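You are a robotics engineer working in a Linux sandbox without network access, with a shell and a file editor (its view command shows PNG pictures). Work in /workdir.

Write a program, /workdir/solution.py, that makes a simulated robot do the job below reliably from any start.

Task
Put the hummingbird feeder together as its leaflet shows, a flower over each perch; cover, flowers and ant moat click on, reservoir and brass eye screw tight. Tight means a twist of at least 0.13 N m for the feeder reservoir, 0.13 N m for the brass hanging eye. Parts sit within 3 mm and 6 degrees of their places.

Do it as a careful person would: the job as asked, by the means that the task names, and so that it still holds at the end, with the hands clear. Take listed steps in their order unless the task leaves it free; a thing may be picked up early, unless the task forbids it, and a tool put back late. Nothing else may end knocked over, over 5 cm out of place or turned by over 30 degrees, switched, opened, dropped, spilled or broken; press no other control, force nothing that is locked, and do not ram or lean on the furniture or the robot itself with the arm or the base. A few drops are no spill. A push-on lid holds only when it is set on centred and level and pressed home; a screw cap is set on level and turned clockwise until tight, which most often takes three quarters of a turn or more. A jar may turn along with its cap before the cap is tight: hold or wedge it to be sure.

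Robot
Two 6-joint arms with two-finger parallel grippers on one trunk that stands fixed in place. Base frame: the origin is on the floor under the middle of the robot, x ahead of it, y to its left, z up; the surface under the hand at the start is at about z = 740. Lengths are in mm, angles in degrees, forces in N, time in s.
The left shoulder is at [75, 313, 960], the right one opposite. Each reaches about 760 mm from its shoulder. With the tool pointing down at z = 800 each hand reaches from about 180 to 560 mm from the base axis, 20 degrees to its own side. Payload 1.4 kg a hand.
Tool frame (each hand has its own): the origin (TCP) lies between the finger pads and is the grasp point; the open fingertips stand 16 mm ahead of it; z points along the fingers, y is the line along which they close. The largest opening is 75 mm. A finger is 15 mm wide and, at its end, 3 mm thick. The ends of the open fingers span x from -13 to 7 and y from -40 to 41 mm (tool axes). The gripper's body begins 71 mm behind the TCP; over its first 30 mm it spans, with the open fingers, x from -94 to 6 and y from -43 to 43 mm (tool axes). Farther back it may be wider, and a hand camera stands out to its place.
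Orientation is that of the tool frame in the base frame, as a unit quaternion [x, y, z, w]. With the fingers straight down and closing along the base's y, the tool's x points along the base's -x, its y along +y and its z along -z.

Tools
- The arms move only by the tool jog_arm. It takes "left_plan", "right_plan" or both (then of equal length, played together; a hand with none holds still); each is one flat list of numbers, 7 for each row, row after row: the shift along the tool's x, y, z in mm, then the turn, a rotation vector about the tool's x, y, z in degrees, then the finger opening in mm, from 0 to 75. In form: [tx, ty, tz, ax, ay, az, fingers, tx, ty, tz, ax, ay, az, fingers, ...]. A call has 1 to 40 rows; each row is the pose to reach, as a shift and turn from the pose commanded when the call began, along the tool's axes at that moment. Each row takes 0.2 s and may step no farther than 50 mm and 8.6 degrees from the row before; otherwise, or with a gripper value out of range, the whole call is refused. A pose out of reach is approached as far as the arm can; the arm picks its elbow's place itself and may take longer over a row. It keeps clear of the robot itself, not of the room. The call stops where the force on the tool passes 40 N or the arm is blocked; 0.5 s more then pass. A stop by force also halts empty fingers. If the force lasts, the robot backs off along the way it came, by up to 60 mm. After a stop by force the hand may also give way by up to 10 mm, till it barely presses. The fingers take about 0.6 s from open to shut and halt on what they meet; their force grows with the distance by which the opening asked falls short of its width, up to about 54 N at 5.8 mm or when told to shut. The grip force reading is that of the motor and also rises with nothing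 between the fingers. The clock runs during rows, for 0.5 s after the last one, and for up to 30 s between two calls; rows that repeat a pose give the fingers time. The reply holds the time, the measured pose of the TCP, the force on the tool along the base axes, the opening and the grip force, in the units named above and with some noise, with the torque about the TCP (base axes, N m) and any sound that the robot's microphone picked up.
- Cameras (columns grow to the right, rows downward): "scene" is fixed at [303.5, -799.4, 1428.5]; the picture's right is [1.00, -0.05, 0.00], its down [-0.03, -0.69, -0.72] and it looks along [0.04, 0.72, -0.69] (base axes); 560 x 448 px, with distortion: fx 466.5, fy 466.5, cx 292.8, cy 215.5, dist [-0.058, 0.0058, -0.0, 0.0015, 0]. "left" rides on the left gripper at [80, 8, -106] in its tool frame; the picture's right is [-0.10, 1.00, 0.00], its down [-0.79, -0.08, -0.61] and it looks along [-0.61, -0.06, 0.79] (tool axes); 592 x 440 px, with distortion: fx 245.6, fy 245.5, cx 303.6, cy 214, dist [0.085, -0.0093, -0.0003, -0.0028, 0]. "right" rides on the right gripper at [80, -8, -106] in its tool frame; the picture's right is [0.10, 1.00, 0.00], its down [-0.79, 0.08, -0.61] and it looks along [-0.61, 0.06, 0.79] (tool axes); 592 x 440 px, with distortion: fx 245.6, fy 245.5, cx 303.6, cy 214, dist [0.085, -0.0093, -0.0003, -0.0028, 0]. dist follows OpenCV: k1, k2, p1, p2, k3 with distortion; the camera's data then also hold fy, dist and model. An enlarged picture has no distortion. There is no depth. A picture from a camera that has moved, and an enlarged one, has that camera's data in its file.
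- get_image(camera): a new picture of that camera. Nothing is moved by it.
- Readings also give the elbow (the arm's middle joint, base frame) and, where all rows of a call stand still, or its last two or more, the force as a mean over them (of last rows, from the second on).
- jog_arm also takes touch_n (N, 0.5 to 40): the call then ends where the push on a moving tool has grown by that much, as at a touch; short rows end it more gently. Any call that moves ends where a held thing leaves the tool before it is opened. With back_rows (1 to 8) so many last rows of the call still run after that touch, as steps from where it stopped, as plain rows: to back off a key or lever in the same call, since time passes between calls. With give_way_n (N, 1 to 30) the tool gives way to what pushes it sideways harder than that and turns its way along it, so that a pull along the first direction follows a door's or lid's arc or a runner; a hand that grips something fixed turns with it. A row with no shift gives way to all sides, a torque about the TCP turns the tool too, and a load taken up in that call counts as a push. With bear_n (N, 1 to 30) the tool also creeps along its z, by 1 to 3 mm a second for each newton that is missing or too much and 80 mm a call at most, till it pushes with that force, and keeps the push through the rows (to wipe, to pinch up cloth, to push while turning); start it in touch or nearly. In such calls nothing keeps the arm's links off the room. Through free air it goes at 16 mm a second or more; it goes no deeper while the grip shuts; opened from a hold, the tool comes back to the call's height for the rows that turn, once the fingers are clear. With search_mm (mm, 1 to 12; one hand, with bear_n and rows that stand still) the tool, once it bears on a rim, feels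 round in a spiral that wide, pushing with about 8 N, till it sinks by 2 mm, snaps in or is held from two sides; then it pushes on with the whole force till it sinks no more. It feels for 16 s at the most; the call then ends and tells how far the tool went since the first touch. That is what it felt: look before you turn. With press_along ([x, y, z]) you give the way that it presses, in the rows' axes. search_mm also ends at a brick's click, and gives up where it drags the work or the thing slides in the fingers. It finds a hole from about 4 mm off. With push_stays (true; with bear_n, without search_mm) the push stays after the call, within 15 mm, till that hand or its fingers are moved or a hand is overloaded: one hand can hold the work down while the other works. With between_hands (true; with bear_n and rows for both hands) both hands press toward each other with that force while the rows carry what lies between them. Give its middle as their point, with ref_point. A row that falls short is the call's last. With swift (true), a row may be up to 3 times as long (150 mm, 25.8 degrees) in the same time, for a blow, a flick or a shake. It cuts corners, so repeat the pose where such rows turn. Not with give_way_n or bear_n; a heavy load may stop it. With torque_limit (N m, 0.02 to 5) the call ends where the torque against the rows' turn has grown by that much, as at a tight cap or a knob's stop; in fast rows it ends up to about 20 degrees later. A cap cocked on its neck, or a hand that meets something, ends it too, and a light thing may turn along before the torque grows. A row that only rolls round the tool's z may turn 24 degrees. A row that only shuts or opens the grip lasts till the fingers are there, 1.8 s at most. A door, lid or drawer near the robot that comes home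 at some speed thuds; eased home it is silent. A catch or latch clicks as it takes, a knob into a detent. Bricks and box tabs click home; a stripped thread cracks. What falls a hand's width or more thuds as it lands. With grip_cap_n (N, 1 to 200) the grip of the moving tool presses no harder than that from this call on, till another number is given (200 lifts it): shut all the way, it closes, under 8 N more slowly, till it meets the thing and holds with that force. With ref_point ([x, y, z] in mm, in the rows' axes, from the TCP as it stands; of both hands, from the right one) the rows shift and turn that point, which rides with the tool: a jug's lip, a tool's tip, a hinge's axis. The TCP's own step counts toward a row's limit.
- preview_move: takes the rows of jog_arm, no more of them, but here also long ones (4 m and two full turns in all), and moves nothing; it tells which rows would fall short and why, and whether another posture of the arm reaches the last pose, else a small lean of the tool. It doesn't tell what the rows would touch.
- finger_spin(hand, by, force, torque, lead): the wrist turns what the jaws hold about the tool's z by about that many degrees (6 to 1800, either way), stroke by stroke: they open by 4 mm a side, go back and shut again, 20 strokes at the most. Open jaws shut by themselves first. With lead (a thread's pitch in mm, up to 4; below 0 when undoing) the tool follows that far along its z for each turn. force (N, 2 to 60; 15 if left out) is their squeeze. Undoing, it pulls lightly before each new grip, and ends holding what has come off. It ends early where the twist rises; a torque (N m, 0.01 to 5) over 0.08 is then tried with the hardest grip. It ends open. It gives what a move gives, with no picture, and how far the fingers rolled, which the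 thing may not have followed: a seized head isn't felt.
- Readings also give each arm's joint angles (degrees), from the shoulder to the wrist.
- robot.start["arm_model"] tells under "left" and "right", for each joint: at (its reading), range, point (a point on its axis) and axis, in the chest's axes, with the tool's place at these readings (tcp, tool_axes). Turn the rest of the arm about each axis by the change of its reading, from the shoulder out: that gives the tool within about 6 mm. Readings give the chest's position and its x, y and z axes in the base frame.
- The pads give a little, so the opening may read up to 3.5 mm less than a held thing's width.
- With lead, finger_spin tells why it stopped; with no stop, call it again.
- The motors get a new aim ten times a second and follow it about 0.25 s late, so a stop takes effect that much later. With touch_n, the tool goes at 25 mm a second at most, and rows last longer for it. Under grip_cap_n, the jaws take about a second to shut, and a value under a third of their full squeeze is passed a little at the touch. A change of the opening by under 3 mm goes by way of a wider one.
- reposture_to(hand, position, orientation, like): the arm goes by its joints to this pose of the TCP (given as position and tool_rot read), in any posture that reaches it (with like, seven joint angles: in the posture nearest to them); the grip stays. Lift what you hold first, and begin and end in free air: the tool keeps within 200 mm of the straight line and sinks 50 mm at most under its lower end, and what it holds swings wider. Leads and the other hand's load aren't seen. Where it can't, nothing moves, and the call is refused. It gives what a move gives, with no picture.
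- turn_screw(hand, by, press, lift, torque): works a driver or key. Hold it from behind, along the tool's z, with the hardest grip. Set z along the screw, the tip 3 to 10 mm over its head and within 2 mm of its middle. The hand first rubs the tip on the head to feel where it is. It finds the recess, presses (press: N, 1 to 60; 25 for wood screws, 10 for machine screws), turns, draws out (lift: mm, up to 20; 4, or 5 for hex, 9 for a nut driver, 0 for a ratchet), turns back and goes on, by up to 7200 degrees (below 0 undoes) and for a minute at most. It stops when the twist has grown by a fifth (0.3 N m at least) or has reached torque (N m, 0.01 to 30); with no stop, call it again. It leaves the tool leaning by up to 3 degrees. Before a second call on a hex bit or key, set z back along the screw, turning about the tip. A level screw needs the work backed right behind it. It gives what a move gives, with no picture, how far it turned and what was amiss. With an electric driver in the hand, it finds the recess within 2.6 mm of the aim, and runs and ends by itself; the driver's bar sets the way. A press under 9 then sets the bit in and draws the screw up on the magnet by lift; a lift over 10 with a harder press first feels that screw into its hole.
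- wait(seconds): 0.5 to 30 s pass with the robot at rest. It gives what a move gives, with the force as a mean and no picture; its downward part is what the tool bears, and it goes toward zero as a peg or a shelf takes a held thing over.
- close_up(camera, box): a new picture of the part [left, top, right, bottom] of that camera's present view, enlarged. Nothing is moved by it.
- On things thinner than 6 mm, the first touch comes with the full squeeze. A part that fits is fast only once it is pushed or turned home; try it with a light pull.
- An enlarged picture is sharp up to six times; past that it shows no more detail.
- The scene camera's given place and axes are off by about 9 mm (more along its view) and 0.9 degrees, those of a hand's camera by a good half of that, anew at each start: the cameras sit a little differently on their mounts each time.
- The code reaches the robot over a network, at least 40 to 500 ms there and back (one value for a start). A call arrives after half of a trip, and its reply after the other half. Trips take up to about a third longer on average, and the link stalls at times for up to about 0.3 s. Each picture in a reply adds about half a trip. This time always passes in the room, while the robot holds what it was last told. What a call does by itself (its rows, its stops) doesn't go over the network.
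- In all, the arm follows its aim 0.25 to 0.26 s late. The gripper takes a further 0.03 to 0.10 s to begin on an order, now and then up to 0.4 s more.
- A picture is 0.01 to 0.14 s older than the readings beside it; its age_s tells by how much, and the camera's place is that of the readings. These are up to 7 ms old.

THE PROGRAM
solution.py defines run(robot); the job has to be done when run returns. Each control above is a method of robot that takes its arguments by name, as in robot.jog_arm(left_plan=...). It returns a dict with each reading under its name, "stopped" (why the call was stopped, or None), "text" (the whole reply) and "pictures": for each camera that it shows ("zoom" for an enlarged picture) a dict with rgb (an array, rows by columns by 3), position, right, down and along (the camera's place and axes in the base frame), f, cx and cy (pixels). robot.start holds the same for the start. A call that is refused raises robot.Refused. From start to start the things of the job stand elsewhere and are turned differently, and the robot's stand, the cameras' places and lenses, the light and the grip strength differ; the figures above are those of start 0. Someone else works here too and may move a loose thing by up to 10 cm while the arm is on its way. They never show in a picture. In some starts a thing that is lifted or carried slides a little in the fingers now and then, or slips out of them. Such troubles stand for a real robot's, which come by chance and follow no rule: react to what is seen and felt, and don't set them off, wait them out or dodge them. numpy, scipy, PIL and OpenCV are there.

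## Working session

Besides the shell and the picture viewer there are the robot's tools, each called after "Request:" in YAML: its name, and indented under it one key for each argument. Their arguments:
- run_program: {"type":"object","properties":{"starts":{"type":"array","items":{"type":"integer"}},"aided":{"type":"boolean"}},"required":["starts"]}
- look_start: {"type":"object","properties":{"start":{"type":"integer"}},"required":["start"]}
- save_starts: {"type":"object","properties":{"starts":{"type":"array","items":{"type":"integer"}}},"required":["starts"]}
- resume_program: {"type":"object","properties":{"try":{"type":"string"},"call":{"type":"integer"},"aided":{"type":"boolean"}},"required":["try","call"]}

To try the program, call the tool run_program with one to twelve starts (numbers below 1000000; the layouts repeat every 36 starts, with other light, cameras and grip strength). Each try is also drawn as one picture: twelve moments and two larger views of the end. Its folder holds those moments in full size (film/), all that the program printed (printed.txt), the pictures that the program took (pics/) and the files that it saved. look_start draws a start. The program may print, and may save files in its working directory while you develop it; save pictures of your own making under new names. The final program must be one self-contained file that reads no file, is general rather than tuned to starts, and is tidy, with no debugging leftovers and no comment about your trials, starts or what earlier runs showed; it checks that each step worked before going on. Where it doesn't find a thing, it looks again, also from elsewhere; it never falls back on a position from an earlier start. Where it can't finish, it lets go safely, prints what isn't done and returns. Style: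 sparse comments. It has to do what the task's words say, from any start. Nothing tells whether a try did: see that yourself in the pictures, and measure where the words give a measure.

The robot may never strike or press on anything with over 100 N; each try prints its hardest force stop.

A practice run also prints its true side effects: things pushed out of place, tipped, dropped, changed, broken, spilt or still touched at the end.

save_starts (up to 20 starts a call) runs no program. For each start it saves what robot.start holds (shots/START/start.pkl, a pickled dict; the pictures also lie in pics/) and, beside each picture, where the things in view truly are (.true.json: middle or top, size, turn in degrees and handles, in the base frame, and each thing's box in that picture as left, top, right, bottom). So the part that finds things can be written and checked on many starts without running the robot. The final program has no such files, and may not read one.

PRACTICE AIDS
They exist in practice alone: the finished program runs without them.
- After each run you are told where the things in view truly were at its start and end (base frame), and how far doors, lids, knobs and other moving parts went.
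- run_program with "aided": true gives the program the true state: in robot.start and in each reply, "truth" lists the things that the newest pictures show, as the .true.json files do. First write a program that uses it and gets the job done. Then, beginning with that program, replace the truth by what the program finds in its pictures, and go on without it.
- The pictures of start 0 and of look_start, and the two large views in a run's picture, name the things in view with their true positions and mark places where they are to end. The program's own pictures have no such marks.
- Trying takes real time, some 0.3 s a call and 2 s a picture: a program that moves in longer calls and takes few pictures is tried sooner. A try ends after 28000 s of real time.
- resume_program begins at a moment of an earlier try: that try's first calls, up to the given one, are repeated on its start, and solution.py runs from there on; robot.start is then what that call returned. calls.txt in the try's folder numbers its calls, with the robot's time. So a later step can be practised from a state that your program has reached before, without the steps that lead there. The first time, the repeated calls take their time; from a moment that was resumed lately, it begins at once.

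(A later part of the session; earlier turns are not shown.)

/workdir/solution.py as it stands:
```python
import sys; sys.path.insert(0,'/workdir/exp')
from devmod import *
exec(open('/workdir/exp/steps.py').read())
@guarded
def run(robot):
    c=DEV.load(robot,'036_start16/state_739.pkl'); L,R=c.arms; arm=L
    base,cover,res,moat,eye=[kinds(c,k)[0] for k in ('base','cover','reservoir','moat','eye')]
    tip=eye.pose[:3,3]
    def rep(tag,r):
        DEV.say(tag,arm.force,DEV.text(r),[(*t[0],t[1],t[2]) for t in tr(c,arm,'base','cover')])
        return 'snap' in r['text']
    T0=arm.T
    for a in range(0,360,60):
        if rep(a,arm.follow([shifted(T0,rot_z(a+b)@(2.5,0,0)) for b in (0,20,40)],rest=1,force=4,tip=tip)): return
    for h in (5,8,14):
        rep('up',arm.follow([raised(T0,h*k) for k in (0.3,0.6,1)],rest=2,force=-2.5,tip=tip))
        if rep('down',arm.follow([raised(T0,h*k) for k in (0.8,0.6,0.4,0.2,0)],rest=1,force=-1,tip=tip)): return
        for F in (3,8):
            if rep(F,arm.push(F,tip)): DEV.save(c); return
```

```bash
cd /workdir; cat src/f_arm.py src/g_world.py
```

```text
# ---------------------------------------------------------------- the arms

# Per joint, in degrees: how far it trails its command, its least step, its play and its sag per N m.
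FRICTION = np.array([0.35, 1.35, 0.95, 1.1, 1.0, 0.8])
LEAST_STEP = np.array([0.1, 0.2, 0.2, 0.06, 0.06, 0.15])
PLAY = np.array([0.16, 0.065, 0.01, 0.03, 0.13, 0.08])
SAG = np.array([0, 0.025, 0, 0.55, 0.5, 0])
STIFFNESS = np.radians([80, 80, 80, 10, 10, 10])
# Spread of what differs from start to start: joint offsets, camera mount, shoulder mount.
ERROR_SPREAD = np.array([0.5, 0.6, 0.6, 2.4, 1.0, 2.4, 0.5, 0.5, 0.7, 0.2, 0.2, 0.2, 10, 6, 3, 0.45, 0.4, 0.1])


class Trouble(Exception):
    """A step did not work out."""


def read_pose(reply, hand):
    return pose(Rotation.from_quat(reply[hand + "_tool_rot"]).as_matrix(), reply[hand + "_position"])


def between(A, B, share):
    return nudged(A, gap(A, B) * share)


class Arm:
    """One arm. q is what its motors read, aim what they were told, T where its tool truly is."""

    def __init__(self, call, hand, start):
        self.call, self.hand = call, hand
        self.side = MIRROR[hand][1]
        self.shoulder = SHOULDER * MIRROR[hand][:3]
        self.errors, self.play = np.zeros(18), np.zeros(6)
        self.q = self.aim = np.array(start[hand + "_joint angles"])[JOINTS]
        self.lens = View(start["pictures"][hand])
        self.given_mount = self.mount = inv(read_pose(start, hand)) @ self.lens.T
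        self.balance = np.ones(3)
        self.opening, self.load, self.lost = 75.0, None, True
        self.read(start)

    def read(self, reply):
        q = np.array(reply[self.hand + "_joint angles"])[JOINTS]
        T, axes, places = forward(self.hand, q)
        weight = 1 / np.array([0.12, 0.12, 0.12, 0.05, 0.05, 0.05])
        slope = leverage(axes, places, T[:3, 3]) * weight[:, None]
        miss = gap(T, read_pose(reply, self.hand)) * weight
        self.moved_to(q + np.linalg.solve(slope.T @ slope + np.eye(6) / 0.04 ** 2, slope.T @ miss))
        self.width = reply[self.hand + "_width"]
        self.force = np.array(reply[self.hand + "_wrist_force"])
        self.torque = np.array(reply[self.hand + "_ft_torque"])

    def moved_to(self, q):
        self.play = np.clip(self.play + q - self.q, -PLAY, PLAY)
        self.q = q

    @property
    def stand(self):
        return nudged(pose(p=self.shoulder), self.errors[12:]) @ pose(p=-self.shoulder)

    @property
    def bent(self):
        return self.q + SAG * gravity(self.hand, self.q) - self.play

    @property
    def T(self):
        return self.stand @ forward(self.hand, self.bent + self.errors[:6])[0]

    @property
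    def eye(self):
        return nudged(self.mount, self.errors[6:12])

    def camera(self, bent):
        return self.stand @ forward(self.hand, bent + self.errors[:6])[0] @ self.eye

    def angles(self, T):
        """Motor angles for true poses, and their distance from the limits."""
        q, spare = inverse(self.hand, inv(self.stand) @ T)
        q = q - self.errors[:6] - SAG * gravity(self.hand, q)
        return q, np.minimum(spare + 2, np.minimum(q - LIMITS[:, 0], LIMITS[:, 1] - q).min(-1))

    def jump(self, q):
        """Goes by the joints through free air; this also makes the aim known again."""
        aim = q + FRICTION * np.clip((q - self.q) / 2, -1, 1)
        T = forward(self.hand, aim)[0]
        self.call("reposture_to", hand=self.hand, position=T[:3, 3].tolist(), like=np.insert(aim, 2, 0).tolist(),
                  orientation=Rotation.from_matrix(T[:3, :3]).as_quat().tolist())
        self.aim, self.lost = aim, False
        if np.abs(self.q - q).max() > 12:
            raise Trouble("the %s arm did not get there" % self.hand)

    def steer(self, aims, opening=None, **options):
        """Sends the motors through these aims, one row each or more."""
        self.opening = self.opening if opening is None else float(np.clip(opening, 0, 75))
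        rows = [self.aim]
        for aim in aims:
            step = gap(*forward(self.hand, np.array([rows[-1], aim]))[0])
            rows += list(np.linspace(rows[-1], aim, int(max(norm(step[:3]) / 44, norm(step[3:]) / 8.2)) + 2)[1:])
        rows = rows[1:]
        while rows:
            batch, rows = rows[:20], rows[20:]
            steps = inv(forward(self.hand, self.aim)[0]) @ forward(self.hand, np.array(batch))[0]
            plan = [float(x) for D in steps for x in (*D[:3, 3], *rotvec(D[:3, :3]), self.opening)]
            reply = self.call("jog_arm", **{self.hand + "_plan": plan}, **options)
            self.aim = batch[-1]
            DEV.note("steer", hand=self.hand, n=DEV.n, aim=self.aim, q=self.q, rows=len(batch))  # dev
            if reply["stopped"] or "bear_n" in options:
                self.aim, self.lost = self.q.copy(), True
                break
        return reply

    def follow(self, poses, opening=None, rest=0, force=0.0, tip=(0, 0, 0), **options):
        """Follows true poses, leading each joint by its friction, and by what it takes to bear down with a force."""
        path, spare = self.angles(np.array(poses))
        if spare.min() < 1.5:
            raise Trouble("out of the %s arm's reach" % self.hand)
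        lead, aims = self.aim - self.q - self.bearing(self.q, force, tip), []
        for step, q in zip(np.diff(np.vstack([self.q - self.play, path]), axis=0), path):
            lead = np.clip(lead + 12 * step, -FRICTION - PLAY, FRICTION + PLAY)
            aims.append(q + lead + self.bearing(q, force, tip))
        return self.steer(aims + aims[-1:] * rest, opening, **options)

    def bearing(self, q, force, tip):
        """How far the joints must be led for a point of the tool to bear down with a force."""
        T, axes, places = forward(self.hand, q + self.errors[:6])
        return -force * np.cross(axes, apply(T, tip) - places)[:, 2] / 1000 / STIFFNESS

    def glide(self, T, pace=25.0, **options):
        """Goes straight to a true pose, pace mm a row."""
        now = self.T
        way = gap(now, T)
        n = int(max(norm(way[:3]) / pace, norm(way[3:]) / min(pace, 7.0))) + 1
        return self.follow([between(now, T, (k + 1) / n) for k in range(n)], **options)

    def slopes(self, point):
        _, axes, places = forward(self.hand, self.bent + self.errors[:6])
        return leverage(axes, places, apply(inv(self.stand), point))

    def settle(self, T, near=1.0, tip=(0, 0, 0), tries=5, rise=0.5):
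        """Works a point of the tool to within near of its goal; small errors are left to the wrist.

        With no weight on rise, it is only put on the arc along which the shoulder alone takes it there.
        """
        weight, before = np.array([1, 1, rise, 0.6, 0.6, 0.6]), self.q + 1
        for attempt in range(tries + 1):
            now = self.T @ pose(p=tip)
            miss, slope = gap(now, T @ pose(p=tip)), self.slopes(now[:3, 3])
            if not rise:
                arc = slope[:, 1] / slope[2, 1]
                miss, slope = miss - arc * miss[2], slope - np.outer(arc, slope[2])
            DEV.settle(self, attempt, miss)  # dev
            miss, slope = miss * weight, slope * weight[:, None]
            if (norm(miss[:3]) < near and norm(miss[3:]) < near + 0.7) or attempt == tries:
                return norm(miss[:3])
            choices = []
            for free in itertools.product((0, 1), *[(0, 1)[:1 + (rise > 0)]] * 2, (0, 1), (0, 1), (0, 1)):
                step = np.linalg.solve((slope * free).T @ (slope * free) + 0.02 * np.eye(6), (slope * free).T @ miss)
                doubt = norm(slope * LEAST_STEP * free) ** 2
                choices.append((norm(miss - slope @ step) ** 2 + doubt, np.round(step, 6)))
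            step = min(choices, key=lambda choice: choice[0])[1]
            sense, lag = np.sign(step), self.aim - self.q
            step = step + sense * PLAY - self.play * np.abs(sense)
            stuck = np.abs(self.q - before) < 0.3
            lead = sense * np.clip(lag * sense, FRICTION + 0.7 * LEAST_STEP, np.where(stuck, 2.5, 1.25) * FRICTION)
            before = self.q
            aim = self.q + np.where(sense == 0, 0.5 * lag, lead + step)
            self.steer([aim, aim])

    def dip(self, by, point):
        """Lowers a point of the tool, or lifts it, by the shoulder alone."""
        step, lag = -by / self.slopes(point)[2, 1], self.aim - self.q
        aim = self.q + 0.4 * np.clip(lag, -FRICTION, FRICTION)
        aim[1] = self.q[1] + np.sign(step) * np.clip(np.sign(step) * lag[1], FRICTION[1] + 0.2, 2.4)
        return self.steer([aim + np.eye(6)[1] * step * share for share in (0, 0.33, 0.67, 1)])

    def push(self, force, tip, rows=4):
        """Bears straight down on what a point of the tool touches."""
        lead = self.bearing(self.q, force, tip)
        lead[:3] += np.clip(self.bearing(self.q, 4, tip), -FRICTION, FRICTION)[:3] * (force > 0)
        return self.steer(list(np.linspace(self.aim, self.q + lead, rows + 1)[1:]) + [self.q + lead])

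    def grip(self, opening, **options):
        return self.steer([self.aim], opening, **options)

    def picture(self, box=None):
        """A picture of the hand's camera, or of a box in it, with the hand noted as hiding things."""
        if box is None:
            view = View(self.call("get_image", camera=self.hand)["pictures"][self.hand], self.balance)
        else:
            view = View(self.call("close_up", camera=self.hand, box=box)["pictures"]["zoom"], self.balance)
        self.moved_to(inverse(self.hand, view.T @ inv(self.given_mount))[0])
        view.T = self.T @ self.eye
        view.hide(fingers(max(self.width, 0)), self.T, 0.8)
        view.hide(PALM, self.T, 2.0)
        view.arm, view.bent = self, self.bent
        DEV.view(view)  # dev
        return view

    def close_up(self, points, spare=6.0):
        """An enlarged picture that takes in these points and spare mm around them."""
        self.lens.T = self.T @ self.eye
        pixels = self.lens.project(points)
        spare = spare * self.lens.f / norm(np.mean(points, 0) - self.lens.T[:3, 3])
        low = np.clip(pixels.min(0) - spare, 0, self.lens.size)
        high = np.clip(pixels.max(0) + spare, 0, self.lens.size)
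        size = np.minimum(max((high - low).max(), 130), self.lens.size)
        low = np.clip((low + high - size) / 2, 0, self.lens.size - size)
        return self.picture([int(x) for x in (*low, *(low + size))])


# ---------------------------------------------------------------- what is where

class Thing:
    """A part or an obstacle. Once fitted, it has a parent and a place on it."""

    def __init__(self, kind, T):
        self.kind, self.pose = kind, T
        self.parent = self.hand = self.stay = None

    @property
    def T(self):
        carrier = self.hand or self.parent
        return self.pose if carrier is None else carrier.T @ self.pose

    @property
    def shape(self):
        return getattr(self, "whole", None) or SHAPES[self.kind]

    @property
    def middle(self):
        return apply(self.T, self.shape.middle)

    def put(self, T, parent=None, hand=None):
        carrier = hand or parent
        self.parent, self.hand = parent, hand
        self.pose = T if carrier is None else inv(carrier.T) @ T

    def distance(self, points):
        local = apply(inv(self.T), points)
        return np.min([solid.distance(local) for solid in SOLIDS[self.kind]], 0)


class Stay:
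    """A part standing level at one place, with the sightings of it there."""

    def __init__(self, T):
        self.T, self.sightings = T, []

    def add(self, view, found):
        info = np.linalg.inv(np.linalg.inv(found.info + 1e-6 * np.eye(6)) + np.diag([0.4] * 3 + [0.2] * 3) ** 2)
        self.sightings.append((view.arm, view.bent, inv(view.T) @ found.T, info))


def calibrate(arms, stays, rounds=3):
    """Finds the arms' errors that make all sightings agree with each other and with the table."""
    size = 18 * len(arms)
    for _ in range(rounds):
        H = np.diag(np.tile(ERROR_SPREAD, len(arms)) ** -2.0)
        g = -H @ np.concatenate([arm.errors for arm in arms])
        eliminated = []
        for stay in stays:
            own = np.diag([1e-6, 1e-6, 6, 100, 100, 1e-4])
            pull = own @ np.r_[0, 0, TABLE - stay.T[2, 3], gap(stay.T, levelled(stay.T))[3:]]
            cross = np.zeros((6, size))
            for arm, bent, seen, info in stay.sightings:
                tool, axes, places = forward(arm.hand, bent + arm.errors[:6])
                stand = arm.stand
                camera = stand @ tool @ arm.eye
                miss, at, R = gap(stay.T, camera @ seen), stay.T[:3, 3], tool[:3, :3]
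                slope, k = np.zeros((6, size)), 18 * arms.index(arm)
                slope[:, k:k + 18] = np.hstack([leverage(axes, apply(stand, places), at), np.vstack([R, 0 * R]),
                                                leverage(R.T, camera[:3, 3], at), np.eye(6)[:, :3],
                                                leverage(np.eye(3), arm.shoulder, at)])
                W = info / np.sqrt(1 + miss @ info @ miss / 12)
                H += slope.T @ W @ slope
                g -= slope.T @ W @ miss
                own, pull, cross = own + W, pull + W @ miss, cross + W @ slope
            free, tied = np.linalg.solve(own, pull), np.linalg.solve(own, cross)
            H -= cross.T @ tied
            g += cross.T @ free
            eliminated.append((free, tied))
        step = np.linalg.solve(H, g)
        for k, arm in enumerate(arms):
            arm.errors = arm.errors + step[18 * k:18 * k + 18]
        for stay, (free, tied) in zip(stays, eliminated):
            stay.T = nudged(stay.T, free + tied @ step)


def colour_balance(view):
    """Gains that give the table its usual colour."""
    grid = np.array(list(itertools.product(range(330, 620, 10), range(-450, 450, 10), [TABLE])), float)
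    pixels = view.project(grid[apply(inv(view.T), grid)[:, 2] > 20])
    rgb = view.sample(pixels[view.inside(pixels)][None])[0]
    rgb = rgb[rgb[:, 1] >= np.percentile(rgb[:, 1], 60)]
    return TABLE_COLOUR / np.median(rgb / rgb[:, 1:2], 0)


def find_mount(arm):
    """Finds where the camera sits by the outline of the fingers at three openings."""
    views, shapes = [], []
    for opening in (40, 0, 75):
        arm.grip(opening)
        view = arm.picture([150, 130, 450, 355])
        view.T, view.screens = arm.given_mount, []
        views.append(view)
        shapes.append(fingers(max(arm.width, 0), 4))
    best = max((fit(views, shapes, pose(p=(x, y, 0)), 8, (8, 8, 8, 0.3, 0.3, 0.3), 9)
                for x in (-5, 5) for y in (-5, 5)), key=lambda found: found.score)
    DEV.say("mount", arm.hand, gap(np.eye(4), best.T), round(best.score, 2))  # dev
    arm.mount = inv(best.T) @ arm.given_mount
    return best.score


# How each part may lie: its tilt, and for a part in a hole of the drying board the height of its origin.
RESTS = {
    "base": [np.eye(3)],
    "cover": [np.eye(3)],
    "perch": [rot_y(23), rot_y(-8) @ rot_x(180), rot_y(-90), 14.0]
             + [rot_x(side * tilt) @ rot_z(-side * 13) for side in (-1, 1) for tilt in (77, 90)],
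    "flower": [np.eye(3), rot_x(180), rot_y(58), rot_y(58) @ rot_z(30), 6.5],
    "gasket": [np.eye(3)],
    "reservoir": [np.eye(3), rot_y(90)],
    "moat": [np.eye(3), rot_y(62), rot_y(80), rot_y(162)],
    "eye": [np.eye(3), rot_x(104), rot_x(-104)],
}


@functools.lru_cache(None)
def resting_poses(kind):
    """Poses in which a part may lie, with its middle over the origin."""
    shape, poses = SHAPES[kind], []
    for rest in RESTS[kind]:
        R, z = (np.eye(3), rest) if np.isscalar(rest) else (rest, -(shape.shell @ rest[2]).min())
        period = SYMMETRY[kind] if abs(R[2, 2]) > 0.999 else 360
        for yaw in np.arange(0, max(period, 1), 15 if kind in ("perch", "base", "cover") else 20):
            turned = rot_z(yaw) @ R
            poses.append(pose(turned, np.r_[-(turned @ shape.middle)[:2], TABLE + z]))
    return np.array(poses)


@functools.lru_cache(None)
def surface_points(kind, n=5000):
    """Points spread evenly over a part's surface."""
    A, B, C = SHAPES[kind].V[SHAPES[kind].F].transpose(1, 0, 2)
    area = np.cumsum(norm(np.cross(B - A, C - A), axis=1))
    k = np.searchsorted(area, (np.arange(n) + 0.5) / n * area[-1])
    u, v = np.sqrt(np.arange(n) * 0.754878 % 1)[:, None], (np.arange(n) * 0.569840 % 1)[:, None]
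    return (A[k] * (1 - u) + B[k] * u * (1 - v) + C[k] * u * v).astype(np.float32)


def match_blob(view, blob, kind, cells=40):
    """Resting poses of a part, by how well their silhouettes cover a blob, as (overlap, pose)."""
    shape, poses, camera = SHAPES[kind], resting_poses(kind), view.T[:3, 3]
    pixels = np.argwhere(blob)[:, ::-1]
    ray = unit(view.rays(pixels[::len(pixels) // 200 + 1]).mean(0))
    middles = poses[:, :3, :3] @ shape.middle + poses[:, :3, 3]
    if ray[2] > -0.15:
        return []
    far = (np.median(middles[:, 2]) - camera[2]) / ray[2]
    R, cell = swing(UP, ray), 2.5 * shape.radius / cells
    grid = (np.stack(np.mgrid[:cells, :cells], -1) - (cells - 1) / 2) * cell
    at = view.project(camera + far * ray + grid.reshape(-1, 2) @ R.T[:2]).astype(np.float32).reshape(cells, cells, 2)
    seen = cv2.remap(blob.astype(np.float32), at[..., 0], at[..., 1], cv2.INTER_LINEAR) > 0.5
    beyond = max(len(pixels) * (far * (ray @ view.T[:3, 2]) ** 1.5 / view.f / cell) ** 2 - 1.2 * seen.sum(), 0)
    points, matches = surface_points(kind) - np.float32(shape.middle), []
    for T, middle in zip(poses, middles):
        P = points @ np.float32(T[:3, :3].T @ R)
        flat, shift = P[:, :2] * (0.975 * far / cell / (far + P[:, 2:])), np.zeros(2)
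        for _ in range(2):
            drawn = np.zeros((cells, cells), bool)
            drawn[tuple(np.clip(flat + np.float32(shift + cells / 2), 0, cells - 1).astype(int).T)] = True
            shift = shift - grid[drawn].mean(0) / cell
        through = far * ray + R[:, :2] @ shift * cell
        at_level = camera + through * (middle[2] - camera[2]) / through[2]
        matches.append(((drawn & seen).sum() / ((drawn | seen).sum() + beyond), shifted(T, at_level - middle)))
    return sorted(matches, key=lambda match: -match[0])


def blobs(view, colour, least=12):
    """Masks of the patches of one colour."""
    mask = (likeness(view.rgb, colour) > 0.5).astype(np.uint8)
    count, labels, stats, _ = cv2.connectedComponentsWithStats(mask)
    return [labels == k for k in range(1, count) if stats[k, cv2.CC_STAT_AREA] >= least]
```

```bash
cd /workdir; cat src/h_plan.py src/i_job.py
```

```text
# ---------------------------------------------------------------- planning

def hand_balls(width):
    """Balls (x, y, z, radius) that fill the hand, in the tool's frame."""
    balls = []
    for z in (15.5, 12, 6, 0, -7, -14, -23, -32, -42, -52):
        back = np.interp(-z, (-16, -13, 14, 38, 62), (-6.4, -9.5, -32, -58, -100))
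        thick = np.interp(-z, (-16, 14, 38, 62), (1.7, 6.5, 17, 27))
        spare = np.interp(-z, (-6, 14, 52), (0.3, 1.5, 4))
        xs = np.linspace(back, 4.5 if z > 14 else 7, int((7 - back) / (6 + spare * 2)) + 2)
        balls += [(x, side * (width / 2 + y), z, spare) for x in xs for y in (2 * spare, thick) for side in (-1, 1)]
    reach = max(32, width / 2 + 16)
    balls += [(x, y, -78, 19) for x in range(-5, -95, -21) for y in np.linspace(-reach, reach, 5)]
    balls += [(-44, 0, z, 38) for z in range(-115, -200, -27)] + [(-105, 0, -180, 52)]
    balls += [(x, 0, -122, 10) for x in range(0, 70, 16)] + [(89, 0, -119, 25)]
    return np.array(balls)


def clearance(points, radii, things):
    """How far the balls keep from the table and from things."""
    least = (points[..., 2] - radii).min() - TABLE
    for thing in things:
        if thing.kind in ("leaflet", "robot") or norm(points - thing.T[:3, 3], axis=-1).min() < 200:
            least = min(least, (thing.distance(points) - radii).min())
    return least


def body(arm, q, width, grasp=None):
    """Balls in the base frame for hand, forearm and load, at motor angles q[n, 6]."""
    T, _, places = forward(arm.hand, q + arm.errors[:6])
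    T, places = arm.stand @ T, apply(arm.stand, places)
    balls = hand_balls(width)
    if grasp is not None:
        kind, in_hand = grasp
        shell = SHAPES[kind].shell
        balls = np.vstack([balls, np.pad(apply(in_hand, shell[::len(shell) // 60 + 1]), ((0, 0), (0, 1)))])
    shares = np.array([0, 0.35, 0.7, 1])[:, None]
    forearm = places[:, 2:3] * shares + places[:, 3:4] * (1 - shares)
    points = np.concatenate([balls[:, :3] @ T[:, :3, :3].transpose(0, 2, 1) + T[:, None, :3, 3], forearm], 1)
    return points, np.r_[balls[:, 3], [52] * 4]


class Grasp:
    """The tool's pose in a part's frame, and the part's width there."""

    def __init__(self, frame, lean, pad, width, cost):
        self.T = frame @ pose(DOWN @ rot_y(lean)) @ pose(p=(-pad[0], 0, -pad[1]))
        self.lean, self.width, self.cost = lean, width, cost


def grasps(kind):
    """All ways to hold a kind of part: where the pads touch it, how deep, and how the tool leans to it."""
    around, ends = range(0, 360, 15), (0, 180)
    holds = {
        "base": [(pose(rot_z(a)) @ pose(rot_z(b), (0, 57.4, 21)), 3.2, (6,)) for a in around for b in ends]
                + [(T @ pose(rot_z(b), (71, 0, 10)), 21, (10, 13)) for T in QUARTERS for b in ends],
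        "cover": [(pose(rot_z(a), (0, 0, 25)), 42, (7, 11)) for a in around],
        "perch": [(pose(rot_z(a), (x, 0, 7)), 14, (9, 11.5, 14)) for a in ends for x in (0, 3)],
        "flower": [(pose(rot_z(a), (0, 0, 20)), 27, (8, 11)) for a in around],
        "gasket": [(pose(rot_z(a), (0, 0, 4)), 29, (14, 15)) for a in around],
        "reservoir": [(pose(rot_z(a), (0, 0, 95)), 56, (0,)) for a in around],
        "moat": [(pose(rot_z(a), (0, 0, 32)), 53, (2, 8)) for a in around],
        "eye": [(pose(rot_z(a), (0, 0, 26)), 28.3 if a % 180 else 4.7, (5, 9)) for a in range(0, 360, 90)],
    }[kind]
    leans = range(-80, 81, 10) if kind in ("perch", "flower", "reservoir", "eye") else range(-50, 31, 10)
    return [Grasp(frame, lean, (np.interp(lean, (-30, 0, 30), (1.5, -1, -3)), depth), width, 0.7 * k)
            for frame, width, depths in holds for lean in leans for k, depth in enumerate(depths)]


def strain(arm, T):
    """What it costs an arm to work at poses T; infinite where it can't."""
    q, spare = arm.angles(T)
    lean = np.degrees(np.arccos(np.clip(-T[..., 2, 2], -1, 1)))
    across = np.clip(-arm.side * T[..., 1, 3] - 60, 0, None)
    return np.where((spare > 4) & (lean < 75), (lean / 22) ** 2 + 3 * np.exp((4 - spare) / 7) + across / 40, np.inf)


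def lifted(T, by):
    T = T.copy()
    T[..., 2, 3] += by
    return T


def backed(T, by):
    return T @ pose(p=(0, 0, -by))


def room(arm, poses, width, things):
    return clearance(*body(arm, arm.angles(np.array(poses))[0], width), things)


def choose(arms, thing, goals, things, options=None, goal_weight=1.5):
    """The arm, grasp, opening and goal with which a part is best taken to one of the goals, or None."""
    options = options or grasps(thing.kind)
    G, goals = np.array([grasp.T for grasp in options]), np.array(goals)
    others = [other for other in things if other is not thing]
    ranked = []
    for arm in arms:
        at = thing.T @ G
        cost = np.max([strain(arm, T) for T in (at, backed(at, 55), lifted(at, 45))], 0) + [g.cost for g in options]
        ok = np.flatnonzero(np.isfinite(cost))
        there = goals[None] @ G[ok, None]
        total = cost[ok, None] + goal_weight * np.maximum(strain(arm, there), strain(arm, lifted(there, 60)))
        ranked += [(total[i, j], arm, ok[i], j) for i, j in zip(*np.nonzero(np.isfinite(total)))]
    ranked.sort(key=lambda entry: entry[0])
    takes, best, checks = {}, (np.inf, None), 0
    for cost, arm, i, j in ranked:
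        if cost >= best[0] or checks > 500:
            break
        grasp = options[i]
        if (arm, i) not in takes:
            takes[arm, i] = take_room(arm, thing, grasp, others)
            checks += 1
        spare, opening = takes[arm, i]
        if spare < 0.8 or cost + tightness(spare) >= best[0]:
            continue
        there = goals[j] @ grasp.T
        if thing.kind == "gasket":
            there = lifted(there, 15.5)
        left = room(arm, [there, lifted(there, 14), backed(there, 25)], grasp.width + 6, others)
        checks += 1
        total = cost + tightness(spare) + tightness(left)
        if left > (-1 if thing.kind == 'gasket' else 0.8) and total < best[0]:
            best = total, (arm, grasp, opening, goals[j])
    DEV.say("choose", thing.kind, len(ranked), checks, "%.1f" % best[0], best[1] and (best[1][0].hand, best[1][1].lean, best[1][2]))  # dev
    return best[1]


def tightness(spare):
    return 3 * np.exp(-spare / 2)


def take_room(arm, thing, grasp, others):
    """The room that the hand has to take a part, and the opening for it."""
    at = thing.T @ grasp.T
    way = [at, backed(at, 15), backed(at, 35), backed(at, 55)]
    best = (-np.inf, 0)
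    for extra in (22, 14, 9):
        opening = min(grasp.width + extra, 75)
        spare = min(room(arm, way, opening, others + [thing]), extra / 3)
        best = max(best, (spare, opening))
        if spare > 2:
            break
    return best


def route(arm, goal, things):
    """Joint angles to pass on the way to a goal so that nothing is touched, or None."""
    def tucked(q):
        return np.array([q[0], 5, 85, np.clip(q[1:4].sum() - 90, 40, 82), 90, q[5]])

    load = arm.load and (arm.load.kind, arm.load.pose)
    things = [thing for thing in things if thing is not arm.load]

    def least(q):
        return clearance(*body(arm, q, arm.opening, load), things)

    need = min(22, least(np.array([arm.q, goal])) - 3)
    for stops in ([], [tucked(arm.q)], [tucked(goal)], [tucked(arm.q), tucked(goal)]):
        legs = zip([arm.q] + stops, stops + [goal])
        if all(least(np.linspace(a, b, int(np.abs(b - a)[:4].max() / 2.5 + np.abs(b - a).max() / 10) + 2)) > need
               for a, b in legs):
            break
    return stops + [goal]


# ---------------------------------------------------------------- the job

class Cell:
    """The robot and what it knows of the things on the table."""

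    def __init__(self, robot):
        self.robot = robot
        self.arms = [Arm(self.call, hand, robot.start) for hand in HANDS]
        self.things, self.stays = [Thing("robot", pose(p=(0, 0, TABLE)))], []

    @property
    def base(self):
        return next(thing for thing in self.things if thing.kind == "base")

    def call(self, name, **arguments):
        try:
            reply = getattr(self.robot, name)(**arguments)
        except self.robot.Refused as refusal:
            raise Trouble("%s was refused: %s" % (name, refusal))
        DEV.log(name, arguments, reply)  # dev
        if "left_position" in reply:
            for arm in self.arms:
                arm.read(reply)
        return reply

    def travel(self, arm, T):
        goal, spare = arm.angles(T)
        if spare < 1.5:
            raise Trouble("out of the %s arm's reach" % arm.hand)
        for q in route(arm, goal, self.things):
            arm.jump(q)

    def park(self, arm):
        self.travel(arm, pose(DOWN, (280, 480 * arm.side, 990)))

    def screen(self, view, *shown):
        """Notes all other parts nearby as hiding things in a view."""
        for thing in self.things:
            merged = thing.kind == "cover" and thing.parent in shown or thing.kind == "base" and thing is shown[0].parent
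            if thing not in shown and not merged and thing.kind in SHAPES and norm(thing.middle - shown[0].middle) < 170:
                view.hide(thing.shape, thing.T, 1.5)
        return view

    def sight(self, arm, thing, reach=4.0):
        """Looks closely at a part that is about where it is believed to be, and corrects its place."""
        view = self.screen(arm.close_up(apply(thing.T, thing.shape.shell), 8 + reach), thing)
        found = fit([view], thing.shape, thing.T, reach, (8, 8, 3, 1.5, 1.5, 8))
        DEV.fit(view, thing.shape, thing.T, found, thing.kind)  # dev
        if found.score > 0.55:
            self.note(view, thing, found)
        return found.score > 0.55

    def note(self, view, thing, found):
        """Takes a fit as a part's place and, if it stands level, learns the arm's errors from it."""
        level = thing.kind in ("base", "cover", "moat", "gasket") and found.T[2, 2] > 0.98
        if level and found.score > 0.75 and found.shown > 0.5:
            if thing.stay is None:
                thing.stay = Stay(found.T)
                self.stays.append(thing.stay)
            thing.stay.add(view, found)
            calibrate(self.arms, self.stays)
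            found.T = view.arm.camera(view.bent) @ inv(view.T) @ found.T
        rest = levelled(found.T) if level else found.T
        low = apply(rest, thing.shape.shell)[:, 2].min() - TABLE
        if abs(low) < 4:
            found.T = found.blend(raised(rest, -low), (99, 99, 0.6, *[0.25 if level else 5] * 2, 99))
        thing.put(found.T)

    def identify(self, arm, thing, spare=25):
        """Finds anew how a loose part lies, near where it is believed to be."""
        view = self.screen(arm.close_up(apply(thing.T, thing.shape.shell), spare), thing)
        patches = blobs(view, thing.shape.colour, 150)
        matches = sorted((m for blob in patches for m in match_blob(view, blob, thing.kind)[:4]),
                         key=lambda m: norm(m[1][:2, 3] - thing.T[:2, 3]) / 300 - m[0])[:4]
        fits = [fit([view], thing.shape, T, 4, (8, 8, 5, 4, 4, 8)) for overlap, T in matches]
        found = max(fits, key=lambda found: found.score, default=Fit(thing.T))
        DEV.say("identify", np.array([m[0] for m in matches]), np.array([f.score for f in fits]))  # dev
        DEV.fit(view, thing.shape, thing.T, found, thing.kind)  # dev
        self.note(view, thing, found)

    def check_hold(self, arm, reach=3.0):
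        """Finds how the load sits in the fingers."""
        thing = arm.load
        view = arm.close_up(apply(thing.T, thing.shape.shell), 10)
        view.T = arm.eye
        found = fit([view], thing.shape, thing.pose, reach, (2, 1, 1.5, 2, 4, 2))
        DEV.fit(view, thing.shape, thing.pose, found, "held " + thing.kind)  # dev
        if found.score > 0.45:
            thing.pose = found.T
        return found

    def take(self, arm, thing, grasp, opening):
        arm.opening = opening
        self.travel(arm, backed(thing.T @ grasp.T, 55))
        arm.steer([arm.aim] * 3, opening)
        self.sight(arm, thing)
        at = thing.T @ grasp.T
        arm.glide(backed(at, 12), rest=1)
        arm.settle(backed(at, 12), 2.0, tries=2)
        arm.glide(at, 8)
        arm.settle(at, 1.2, tries=3, rise=1.0)
        DEV.say("at grasp", gap(arm.T, at))  # dev
        arm.grip(0)
        DEV.say("gripped", arm.width)  # dev
        thing.put(thing.T, hand=arm)
        thing.pose[1, 3] -= apply(thing.pose, grasp.T[:3, 3])[1]
        thing.stay, arm.load = None, thing
        arm.glide(raised(arm.T, 45), 15, rest=1)
        return self.check_hold(arm)

    def release(self, arm, opening):
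        thing = arm.load
        thing.put(thing.T)
        arm.load = None
        arm.grip(opening)

    def enter(self, arm, parent, seat, deep=4.0):
        """Starts the load into its hole. After a miss it lifts a little and lands on the likeliest spot left."""
        part, entry, base = arm.load, ENTRY[arm.load.kind], self.base

        def hand_at(height, aside=(0, 0)):
            return shifted(parent.T @ seat, (*aside, height)) @ inv(part.pose)

        def offset():
            return apply(arm.T, tip) - apply(parent.T @ seat, foot)

        foot = np.array([0, 0, part.shape.shell[:, 2].min()])
        tip = apply(part.pose, foot)
        self.travel(arm, hand_at(entry + 32))
        arm.steer([arm.aim] * 2)
        self.sight(arm, base)
        arm.glide(hand_at(entry + 5), 10, rest=1)
        arm.settle(hand_at(entry + 4.5), 1.5, tip, tries=3)
        spots = np.array(list(itertools.product(np.arange(-5, 5.1, 0.25), repeat=2)))
        misses = []
        for attempt in range(14):
            self.sight(arm, base, 3)
            chance = np.exp(-norm(spots, axis=1) ** 2 / 1.2) + 0.03 * np.exp(-norm(spots, axis=1) ** 2 / 12)
            for miss in misses:
                chance *= 1 - 0.9 * np.exp(-(norm(spots - miss, axis=1) / 1.0) ** 4)
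            chance = cv2.GaussianBlur(chance.reshape(41, 41), (0, 0), 2.5)
            aside = spots[np.argmax(chance)]
            arm.settle(hand_at(entry, aside), 0.35, tip, tries=4, rise=0)
            hover = offset()
            arm.dip(hover[2] - entry + 1.5, apply(arm.T, tip))
            landed = offset()
            reply = arm.glide(raised(arm.T, min(entry - deep - 2 - landed[2], -2)), 2, rest=1)
            base.stay = None
            DEV.say("peck", aside, "hover", hover, "landed", landed, "then", offset(), arm.force, DEV.text(reply))  # dev
            if offset()[2] < entry - deep + 0.5:
                return
            early = offset()[2] + 0.4 - entry
            misses.append(landed[:2])
            if attempt == 0 and abs(early) < 3.5:
                ray = apply(arm.T, tip) - (arm.T @ arm.eye)[:3, 3]
                error = early * np.r_[0.8 * ray[:2] / -ray[2], -1]
                part.put(shifted(part.T, error), hand=arm)
                tip, misses = apply(part.pose, foot), [landed[:2] + error[:2]]
            rim = max(offset()[2], entry)
            for _ in range(3):
                if offset()[2] < rim + 1.5:
                    arm.dip(offset()[2] - rim - 3, apply(arm.T, tip))
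        raise Trouble("the %s did not find its hole" % part.kind)
```

```bash
cd /workdir; cat exp/dev.py exp/steps.py exp/devmod.py exp/tr.py exp/tt.py; cat runs/025_start16/solution.py
```

```text
import os; os.environ['OPENBLAS_NUM_THREADS']='1'
import sys,pickle,time,glob,json
sys.path.insert(0,'/workdir/exp'); sys.path.insert(0,'/workdir')
PIXEL_ORIGIN=-0.5; EDGE_BIAS=0.25
class _Dev:
    n=0; t=0; f=None; truth={}
    def log(s,name,k,r):
        s.n+=1; s.t=r.get('time',s.t)
        if s.f is None: s.f=open('log.pkl','wb')
        q=dict(r); q['pictures']={c:{a:b for a,b in p.items() if a!='rgb'} for c,p in r.get('pictures',{}).items()}
        pickle.dump((name,k,q),s.f); s.f.flush()
    def note(s,tag,**k):
        if s.f: pickle.dump(('note',tag,k),s.f); s.f.flush()
    def settle(s,arm,i,miss): s.note('settle',i=i,miss=miss,q=arm.q,aim=arm.aim,hand=arm.hand)
    def text(s,r): return ' | '.join(l for l in r['text'].split('\n') if not l.startswith(('left_','right_','chest','time','right joints','left joints')))
    quiet=False
    def fit(s,view,shape,T0,found,tag,quiet=False):
        if not (quiet or s.quiet): s.say('fit',tag,'score %.2f shown %.2f'%(found.score,found.shown),gap(T0,found.T))
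        os.makedirs('dbg',exist_ok=True); cv2.imwrite('dbg/%03d_%s.jpg'%(view.call,tag.replace(' ','_')),draw(view,shape,found.T,txt='%d %s %.2f'%(view.call,tag,found.score)))
    def view(s,v): v.call=s.n; s.note('view',call=s.n,T=v.T,bent=v.bent,hand=v.arm.hand,tool=v.arm.T,width=v.arm.width)
    def save(s,cell,name='state'):
        r=cell.robot; cell.robot=None; cs=[a.call for a in cell.arms]
        for a in cell.arms: a.call=None
        pickle.dump((s.n,cell),open('%s_%d.pkl'%(name,s.n),'wb')); cell.robot=r
        for a,c in zip(cell.arms,cs): a.call=c
    def load(s,robot,f):
        s.n,cell=pickle.load(open('/workdir/runs/'+f,'rb')); cell.robot=robot
        for a in cell.arms: a.call=cell.call
        if not kinds(cell,'robot'): cell.things.append(Thing("robot", pose(p=(0, 0, TABLE))))
        return cell
    def say(s,*a): print('[%d %.0fs]'%(s.n,s.t),*a)
DEV=_Dev()
for _f in sorted(glob.glob('/workdir/src/*.py')): exec(compile(open(_f).read(),_f,'exec'))
cv2.setNumThreads(1); np.set_printoptions(precision=2,suppress=True,linewidth=170)
def draw(view,shape,T,im=None,txt='',gain=1.25):
    if im is None: im=np.clip(view.rgb[:,:,::-1]*gain,0,255).astype(np.uint8).copy()
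    o=Outline(view,shape,T,5)
    for u,ou in zip(view.project(apply(T,o.points)),o.outer): cv2.circle(im,(int(u[0]*8+.5),int(u[1]*8+.5)),11,(255,0,0) if ou else (255,255,0),-1,cv2.LINE_AA,3)
    if txt: cv2.putText(im,txt,(4,28),0,0.9,(255,255,255),2)
    return im
NAMES={'feeder base':'base','feeder cover':'cover','perch':'perch','feeder flower':'flower','rubber gasket':'gasket','ant moat':'moat','brass hanging eye':'eye','feeder reservoir':'reservoir','drying board':'board','bottle stand':'stand','feeder leaflet':'leaflet'}
def thing_of(t):
    k=NAMES[t['name']]; c=np.array(t['centre']); R=rot_z(t['yaw'])
    if k=='leaflet': R=rot_z(t['yaw']+90); return Thing(k,pose(R,np.r_[c[:2]-96*R[:2,0],TABLE]))
    if k not in SHAPES: return Thing(k,pose(R,np.r_[c[:2],TABLE]))
    if k=='perch': R=R@rot_y(23)
    if k=='flower': R=R@rot_z(30)
    return Thing(k,pose(R,c-R@SHAPES[k].middle))
def load_log(d):
    L=[]
    with open(d+'/log.pkl','rb') as f:
        while True:
            try: L.append(pickle.load(f))
            except Exception: return L
def guarded(f):
    def run(robot):
        try: f(robot)
        except Exception as e:
            import traceback; DEV.say('CRASH',repr(e),' < '.join('%s:%d'%(x.name,x.lineno) for x in traceback.extract_tb(e.__traceback__)[::-1][:7]))
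        DEV.say('cpu',time.process_time())
    return run
def truth(c,arm,*kinds):
    r=c.call('get_image',camera=arm.hand)
    DEV.say('truth',[(NAMES[t['name']],t['centre'],t['yaw'],t.get('tilt')) for t in r['truth'] if NAMES[t['name']] in kinds])
def kinds(c,k): return [t for t in c.things if t.kind==k]
def load_views(d,n0=0):
    """call number -> (View as given, log record) for a run; n0 = calls repeated before it"""
    from PIL import Image
    files=sorted([f for f in glob.glob('/workdir/runs/'+d+'/pics/*.png') if not os.path.basename(f).startswith('000')],key=lambda f:int(os.path.basename(f).split('_')[0]))
    out={}; n=n0; i=0
    for name,k,r in load_log('/workdir/runs/'+d):
        if name=='note': continue
        n+=1
        for cam,p in r.get('pictures',{}).items():
            out[n]=(files[i],p,r); i+=1
    return out
def view_of(rec,balance=1.0):
    from PIL import Image
    return View(dict(rec[1],rgb=np.array(Image.open(rec[0]).convert('RGB'))),balance)

def look(c,arm,part):
    d=unit((part.T[:3,3]-arm.shoulder)*(1,1,0))
    Ts=[pose(rot_z(heading(d))@rot_y(-l)@rot_z(y)@DOWN,part.middle)@pose(p=(-30,0,-100)) for l in (15,0,30) for y in (0,45,-45,90,-90)]
    T=min(Ts,key=lambda T: strain(arm,T)+100*(room(arm,[T],75,c.things)<10))
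    c.travel(arm,T); arm.steer([arm.aim]*3,75); c.sight(arm,part,9)
def get(c,part,parent,seats,arms):
    look(c,arms[0],part)
    goals=[parent.T@S@pose(rot_z(a)) for S in seats for a in range(0,360,SYMMETRY[part.kind] or 30)]
    arm,grasp,opening,goal=choose(arms,part,goals,c.things)
    seat=inv(parent.T)@goal
    c.take(arm,part,grasp,opening); DEV.say('hold',gap(inv(grasp.T),part.pose))
    return arm,grasp,seat
def do(c,part,parent,seats,arms):
    arm,grasp,seat=get(c,part,parent,seats,arms)
    c.enter(arm,parent,seat); goal=parent.T@seat
    r=arm.glide(raised(arm.T,goal[2,3]-part.T[2,3]-1),3,rest=1); DEV.say('down',gap(goal,part.T),arm.force,DEV.text(r))
    for F in (5,12,0):
        r=arm.push(F,part.pose[:3,3]); DEV.say(F,gap(goal,part.T),arm.force,DEV.text(r))
    c.release(arm,grasp.width+10); arm.glide(raised(arm.T,50),15,rest=2)
    part.put(goal,parent=parent); truth(c,arm,'base',part.kind); DEV.save(c)
    return seat
def tr(c,arm,*ks):
    t=c.call('get_image',camera=arm.hand)['truth']; t={NAMES[x['name']]:x for x in t}
    return [([int(v) for v in t[k]['centre']],int(t[k]['yaw']),t[k]['tilt'],[int(v) for v in t[k]['foot_top_z']]) for k in ks if k in t]
def about(A,a,T): return A@pose(rot_z(a),(0,0,3.4*a/360))@inv(A)@T
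exec(open('/workdir/exp/dev.py').read())
import sys; sys.path.insert(0,'/workdir/exp')
from devmod import *
L=load_log('runs/'+sys.argv[1]); hand=sys.argv[2]; n=int(sys.argv[3]); lo,hi=int(sys.argv[4]),int(sys.argv[5])
for name,k,r in L:
    if name=='note': continue
    n+=1
    if lo<=n<=hi and hand+'_position' in r:
        T=read_pose(r,hand); plan=k.get(hand+'_plan')
        print(n,name,'%.1f'%r['time'],T[:3,3],rotvec(T[:3,:3]@DOWN.T),'w',r[hand+'_width'],'F',r[hand+'_wrist_force'],'M',r[hand+'_ft_torque'],len(plan)//7 if plan else '',np.array(plan[-7:]).round(1).tolist() if plan else '',{a:b for a,b in k.items() if 'plan' not in a and a not in('press_along','position','like','orientation','hand')},DEV.text(r))
import sys; sys.path.insert(0,'/workdir/exp')
from devmod import *
L=load_log('runs/'+sys.argv[1]); n=int(sys.argv[2]); ks=sys.argv[3:]; last=None
for name,k,r in L:
    if name=='note': continue
    n+=1
    if r.get('pictures') and 'truth' in r:
        s=[(NAMES[t['name']],[int(x) for x in t['centre']],int(t['yaw']),t['tilt']) for t in r['truth'] if NAMES[t['name']] in ks]
        if s!=last: print(n,*s)
        last=s
import sys; sys.path.insert(0,'/workdir/exp')
from devmod import *
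exec(open('/workdir/exp/steps.py').read())
def tr(c,arm,*ks):
    t=c.call('get_image',camera=arm.hand)['truth']; t={NAMES[x['name']]:x for x in t}
    return [([int(v) for v in t[k]['centre']],int(t[k]['yaw']),t[k]['tilt']) for k in ks if k in t]
@guarded
def run(robot):
    c=DEV.load(robot,'020_start16/state_282.pkl'); L,R=c.arms; arm=L
    base,cover=c.base,kinds(c,'cover')[0]; res=arm.load; H=inv(res.pose)
    S=SEATS['reservoir'][1][0]
    seat=S@pose(rot_z(310))
    c.enter(arm,cover,seat,3); tip=res.pose[:3,3]; DEV.save(c)
    def about(A,a,T): return A@pose(rot_z(a),(0,0,3*a/360))@inv(A)@T
    total=0
    for s in range(7):
        A=cover.T@S
        if s==0:
            r=arm.push(5,tip); DEV.say('push',arm.force,arm.torque,DEV.text(r),tr(c,arm,'base','cover','reservoir'))
        r=arm.push(12,tip); DEV.say('push',arm.force,arm.torque,DEV.text(r),tr(c,arm,'base','cover','reservoir'))
        T0=arm.T; far=max(a for a in range(0,220,10) if all(arm.angles(about(A,-b,T0))[1]>6 for b in range(0,a+1,10)))
        a=0
        while a+30<=far:
            r=arm.follow([about(A,-a-b,T0) for b in range(6,31,6)],rest=1,force=12,tip=tip); a+=30; total+=30
            DEV.say(total,gap(about(A,-a,T0),arm.T),arm.force,arm.torque,DEV.text(r),tr(c,arm,'base','cover','reservoir'))
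            if abs(arm.torque[2])>0.2: DEV.save(c); return
        arm.push(0,tip,2); c.release(arm,74); T1=arm.T
        N=pose(DOWN,A[:3,3]+(0,0,100))
        ok=[a for a in range(0,360,5) if arm.angles(about(A,a,N)@pose())[1]>7]
        start=max(ok,key=lambda a: arm.angles(about(A,a,N))[0][5])
        N=pose(rot_z(start)@DOWN,A[:3,3]+(0,0,100))
        q0,q1=arm.q,arm.angles(N)[0]
        turn=wrap(heading(N[:3,0])-heading(T1[:3,0])-150)+150
        arm.follow([between(about(A,turn*k,T1),about(A,turn*(k-1),N),k) for k in np.linspace(0,1,int(turn/8)+2)[1:]],rest=1)
        c.sight(arm,base,3); A=cover.T@S; N=pose(N[:3,:3],A[:3,3]+(0,0,100))
        arm.settle(N,1.0,(0,0,0),3); DEV.say('regrip',turn,gap(N,arm.T)); r=arm.grip(0); DEV.say(arm.width,DEV.text(r))
        res.put(A,hand=arm); arm.load=res; tip=res.pose[:3,3]; DEV.save(c)
```

```bash
cd /workdir; for r in 021 022 023 024 025 026; do echo == $r; grep -n -E "pop|snap" runs/${r}_start16/printed.txt | cut -c1-260; done; echo; sed -n 1,22p runs/025_start16/printed.txt | cut -c1-250 | tail -16
```

```text
== 021
6:[298 324s] 8 [-1.76  0.37  4.25  0.02  0.86 -0.11] [ 0.5 -1.1  9.9] heard: pop
== 022
15:[348 389s] [-10.19   3.35  -5.99] [-2.8  3.1 11.3] 0.05 -1.09 heard: snap [([354.0, 84.0, 754.0], 96.0), ([354.0, 84.0, 845.0], 167.0)]
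== 023
== 024
== 025
4:[297 321s] push [-0.5  0.9  6.6] [-0.17 -0.05  0.02] heard: pop [([361, 79, 754], 98, 0), ([361, 78, 778], -82, 1), ([362, 77, 850], -33, 1)]
29:[350 385s] 480 [-0.16  0.93  0.21  0.13  0.28  0.05] [-3.5  2.  11.7] [-0.48 -0.42  0.04] heard: snap [([363, 79, 755], 97, 1), ([363, 78, 778], -83, 1), ([364, 78, 846], -153, 1)]
== 026
2:[299 322s] 0.5 [-1.23  1.61  4.96] [ 0.55 -0.34] [ 0.  -0.5  2.4] [-0.04 -0.02  0.01] heard: pop [([361, 79, 754], 98, 0, [740, 768]), ([361, 79, 779], -82, 1, [761, 796]), ([362, 77, 850], -33, 1, [787, 913])]
9:[313 333s] 40 [-0.06  0.85  4.05] [ 0.35 -0.14] [1.4 0.7 2.8] [-0.19  0.    0.01] heard: snap [([362, 79, 754], 97, 0, [740, 769]), ([362, 78, 778], -84, 0, [761, 795]), ([362, 78, 849], -73, 0, [787, 912])]
19:[333 348s] 6 [-1.72 -0.52  2.95] [0.14 0.21] [ 2.2 -1.5 11.8] [0.22 0.44 0.02] heard: pop [([363, 78, 754], 96, 0, [740, 768]), ([363, 78, 778], -85, 0, [761, 794]), ([362, 78, 848], -153, 0, [786, 910])]

[303 327s] 60 [-0.98 -0.35 -0.96 -0.64  0.67  0.65] [ 0.5  0.2 12.2] [-0.34 -0.3   0.04]  [([361, 79, 754], 98, 0), ([361, 79, 778], -82, 0), ([362, 78, 849], -93, 0)]
[305 328s] 90 [-2.86 -0.2  -1.   -0.62  0.88  0.66] [ 3.2 -1.6 10.6] [0.17 0.44 0.08]  [([361, 79, 754], 98, 0), ([361, 79, 778], -82, 0), ([361, 79, 848], -123, 0)]
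[307 330s] 120 [-3.98 -0.14 -0.95 -0.42  1.1   0.72] [ 3.3 -2.1 13.3] [0.27 0.41 0.08]  [([361, 79, 754], 98, 0), ([361, 79, 778], -82, 0), ([361, 79, 848], -153, 0)]
[309 332s] 150 [-4.85  0.54 -0.94 -0.13  1.18  0.42] [ 2.3 -3.1 12.9] [0.39 0.32 0.04]  [([361, 79, 754], 98, 0), ([361, 79, 778], -82, 0), ([361, 79, 848], 177, 0)]
[311 334s] 180 [-4.71  1.19 -0.81  0.21  1.08  0.55] [ 0.8 -1.  10.1] [ 0.14 -0.08  0.04]  [([361, 79, 754], 98, 0), ([361, 79, 777], -82, 0), ([361, 79, 847], 147, 0)]
[313 336s] 210 [-4.66  2.21 -0.65  0.66  0.9   0.39] [-3.5  0.   7.6] [-0.2  -0.25  0.03]  [([361, 79, 754], 98, 0), ([361, 79, 778], -82, 0), ([362, 79, 847], 117, 0)]
[318 346s] fit base score 0.95 shown 0.57 [-0.86  0.53 -0.43  0.19  0.1   0.32]
[320 349s] regrip 222.0475300723275 [-0.07  0.36  0.44  0.26  0.07 -0.04]
[321 351s] 54.5 
[323 352s] push [-0.5  1.  14.4] [-0.03 -0.37  0.  ]  [([361, 79, 754], 98, 0), ([362, 78, 777], -82, 0), ([362, 78, 847], 117, 0)]
[325 354s] 240 [-0.04 -0.5   0.1  -0.05  0.02  0.2 ] [-2.3  0.  11.5] [-0.37 -0.41  0.08]  [([361, 79, 754], 98, 0), ([363, 79, 778], -82, 0), ([363, 78, 847], 87, 0)]
[327 356s] 270 [-0.63 -0.21 -0.29 -0.1   0.02  0.45] [-3.6  1.7 11.5] [-0.48 -0.28  0.06]  [([361, 79, 754], 98, 0), ([363, 78, 778], -82, 0), ([363, 78, 847], 57, 0)]
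[329 358s] 300 [-0.44 -0.03  0.07  0.1   0.46  0.36] [-3.   1.1 10. ] [-0.41 -0.33  0.05]  [([361, 79, 754], 98, 0), ([363, 78, 778], -82, 1), ([363, 78, 847], 27, 1)]
[331 360s] 330 [-1.78  0.69  0.05 -0.26  0.63  0.61] [-0.5  0.8 14.9] [-0.4  -0.3   0.04]  [([362, 79, 754], 98, 0), ([363, 78, 778], -82, 0), ([363, 78, 846], -2, 0)]
[333 362s] 360 [-1.75  1.11 -0.33 -0.18  0.75  0.61] [ 1.7 -0.1 12.6] [-0.11 -0.18  0.05]  [([362, 79, 754], 98, 0), ([363, 78, 777], -82, 0), ([363, 78, 846], -32, 0)]
[335 364s] 390 [-1.34  1.92 -0.57 -0.04  0.69  0.58] [ 1.3 -0.9 12.9] [0.03 0.01 0.07]  [([362, 79, 754], 98, 0), ([363, 78, 777], -82, 0), ([363, 78, 846], -62, 0)]
```

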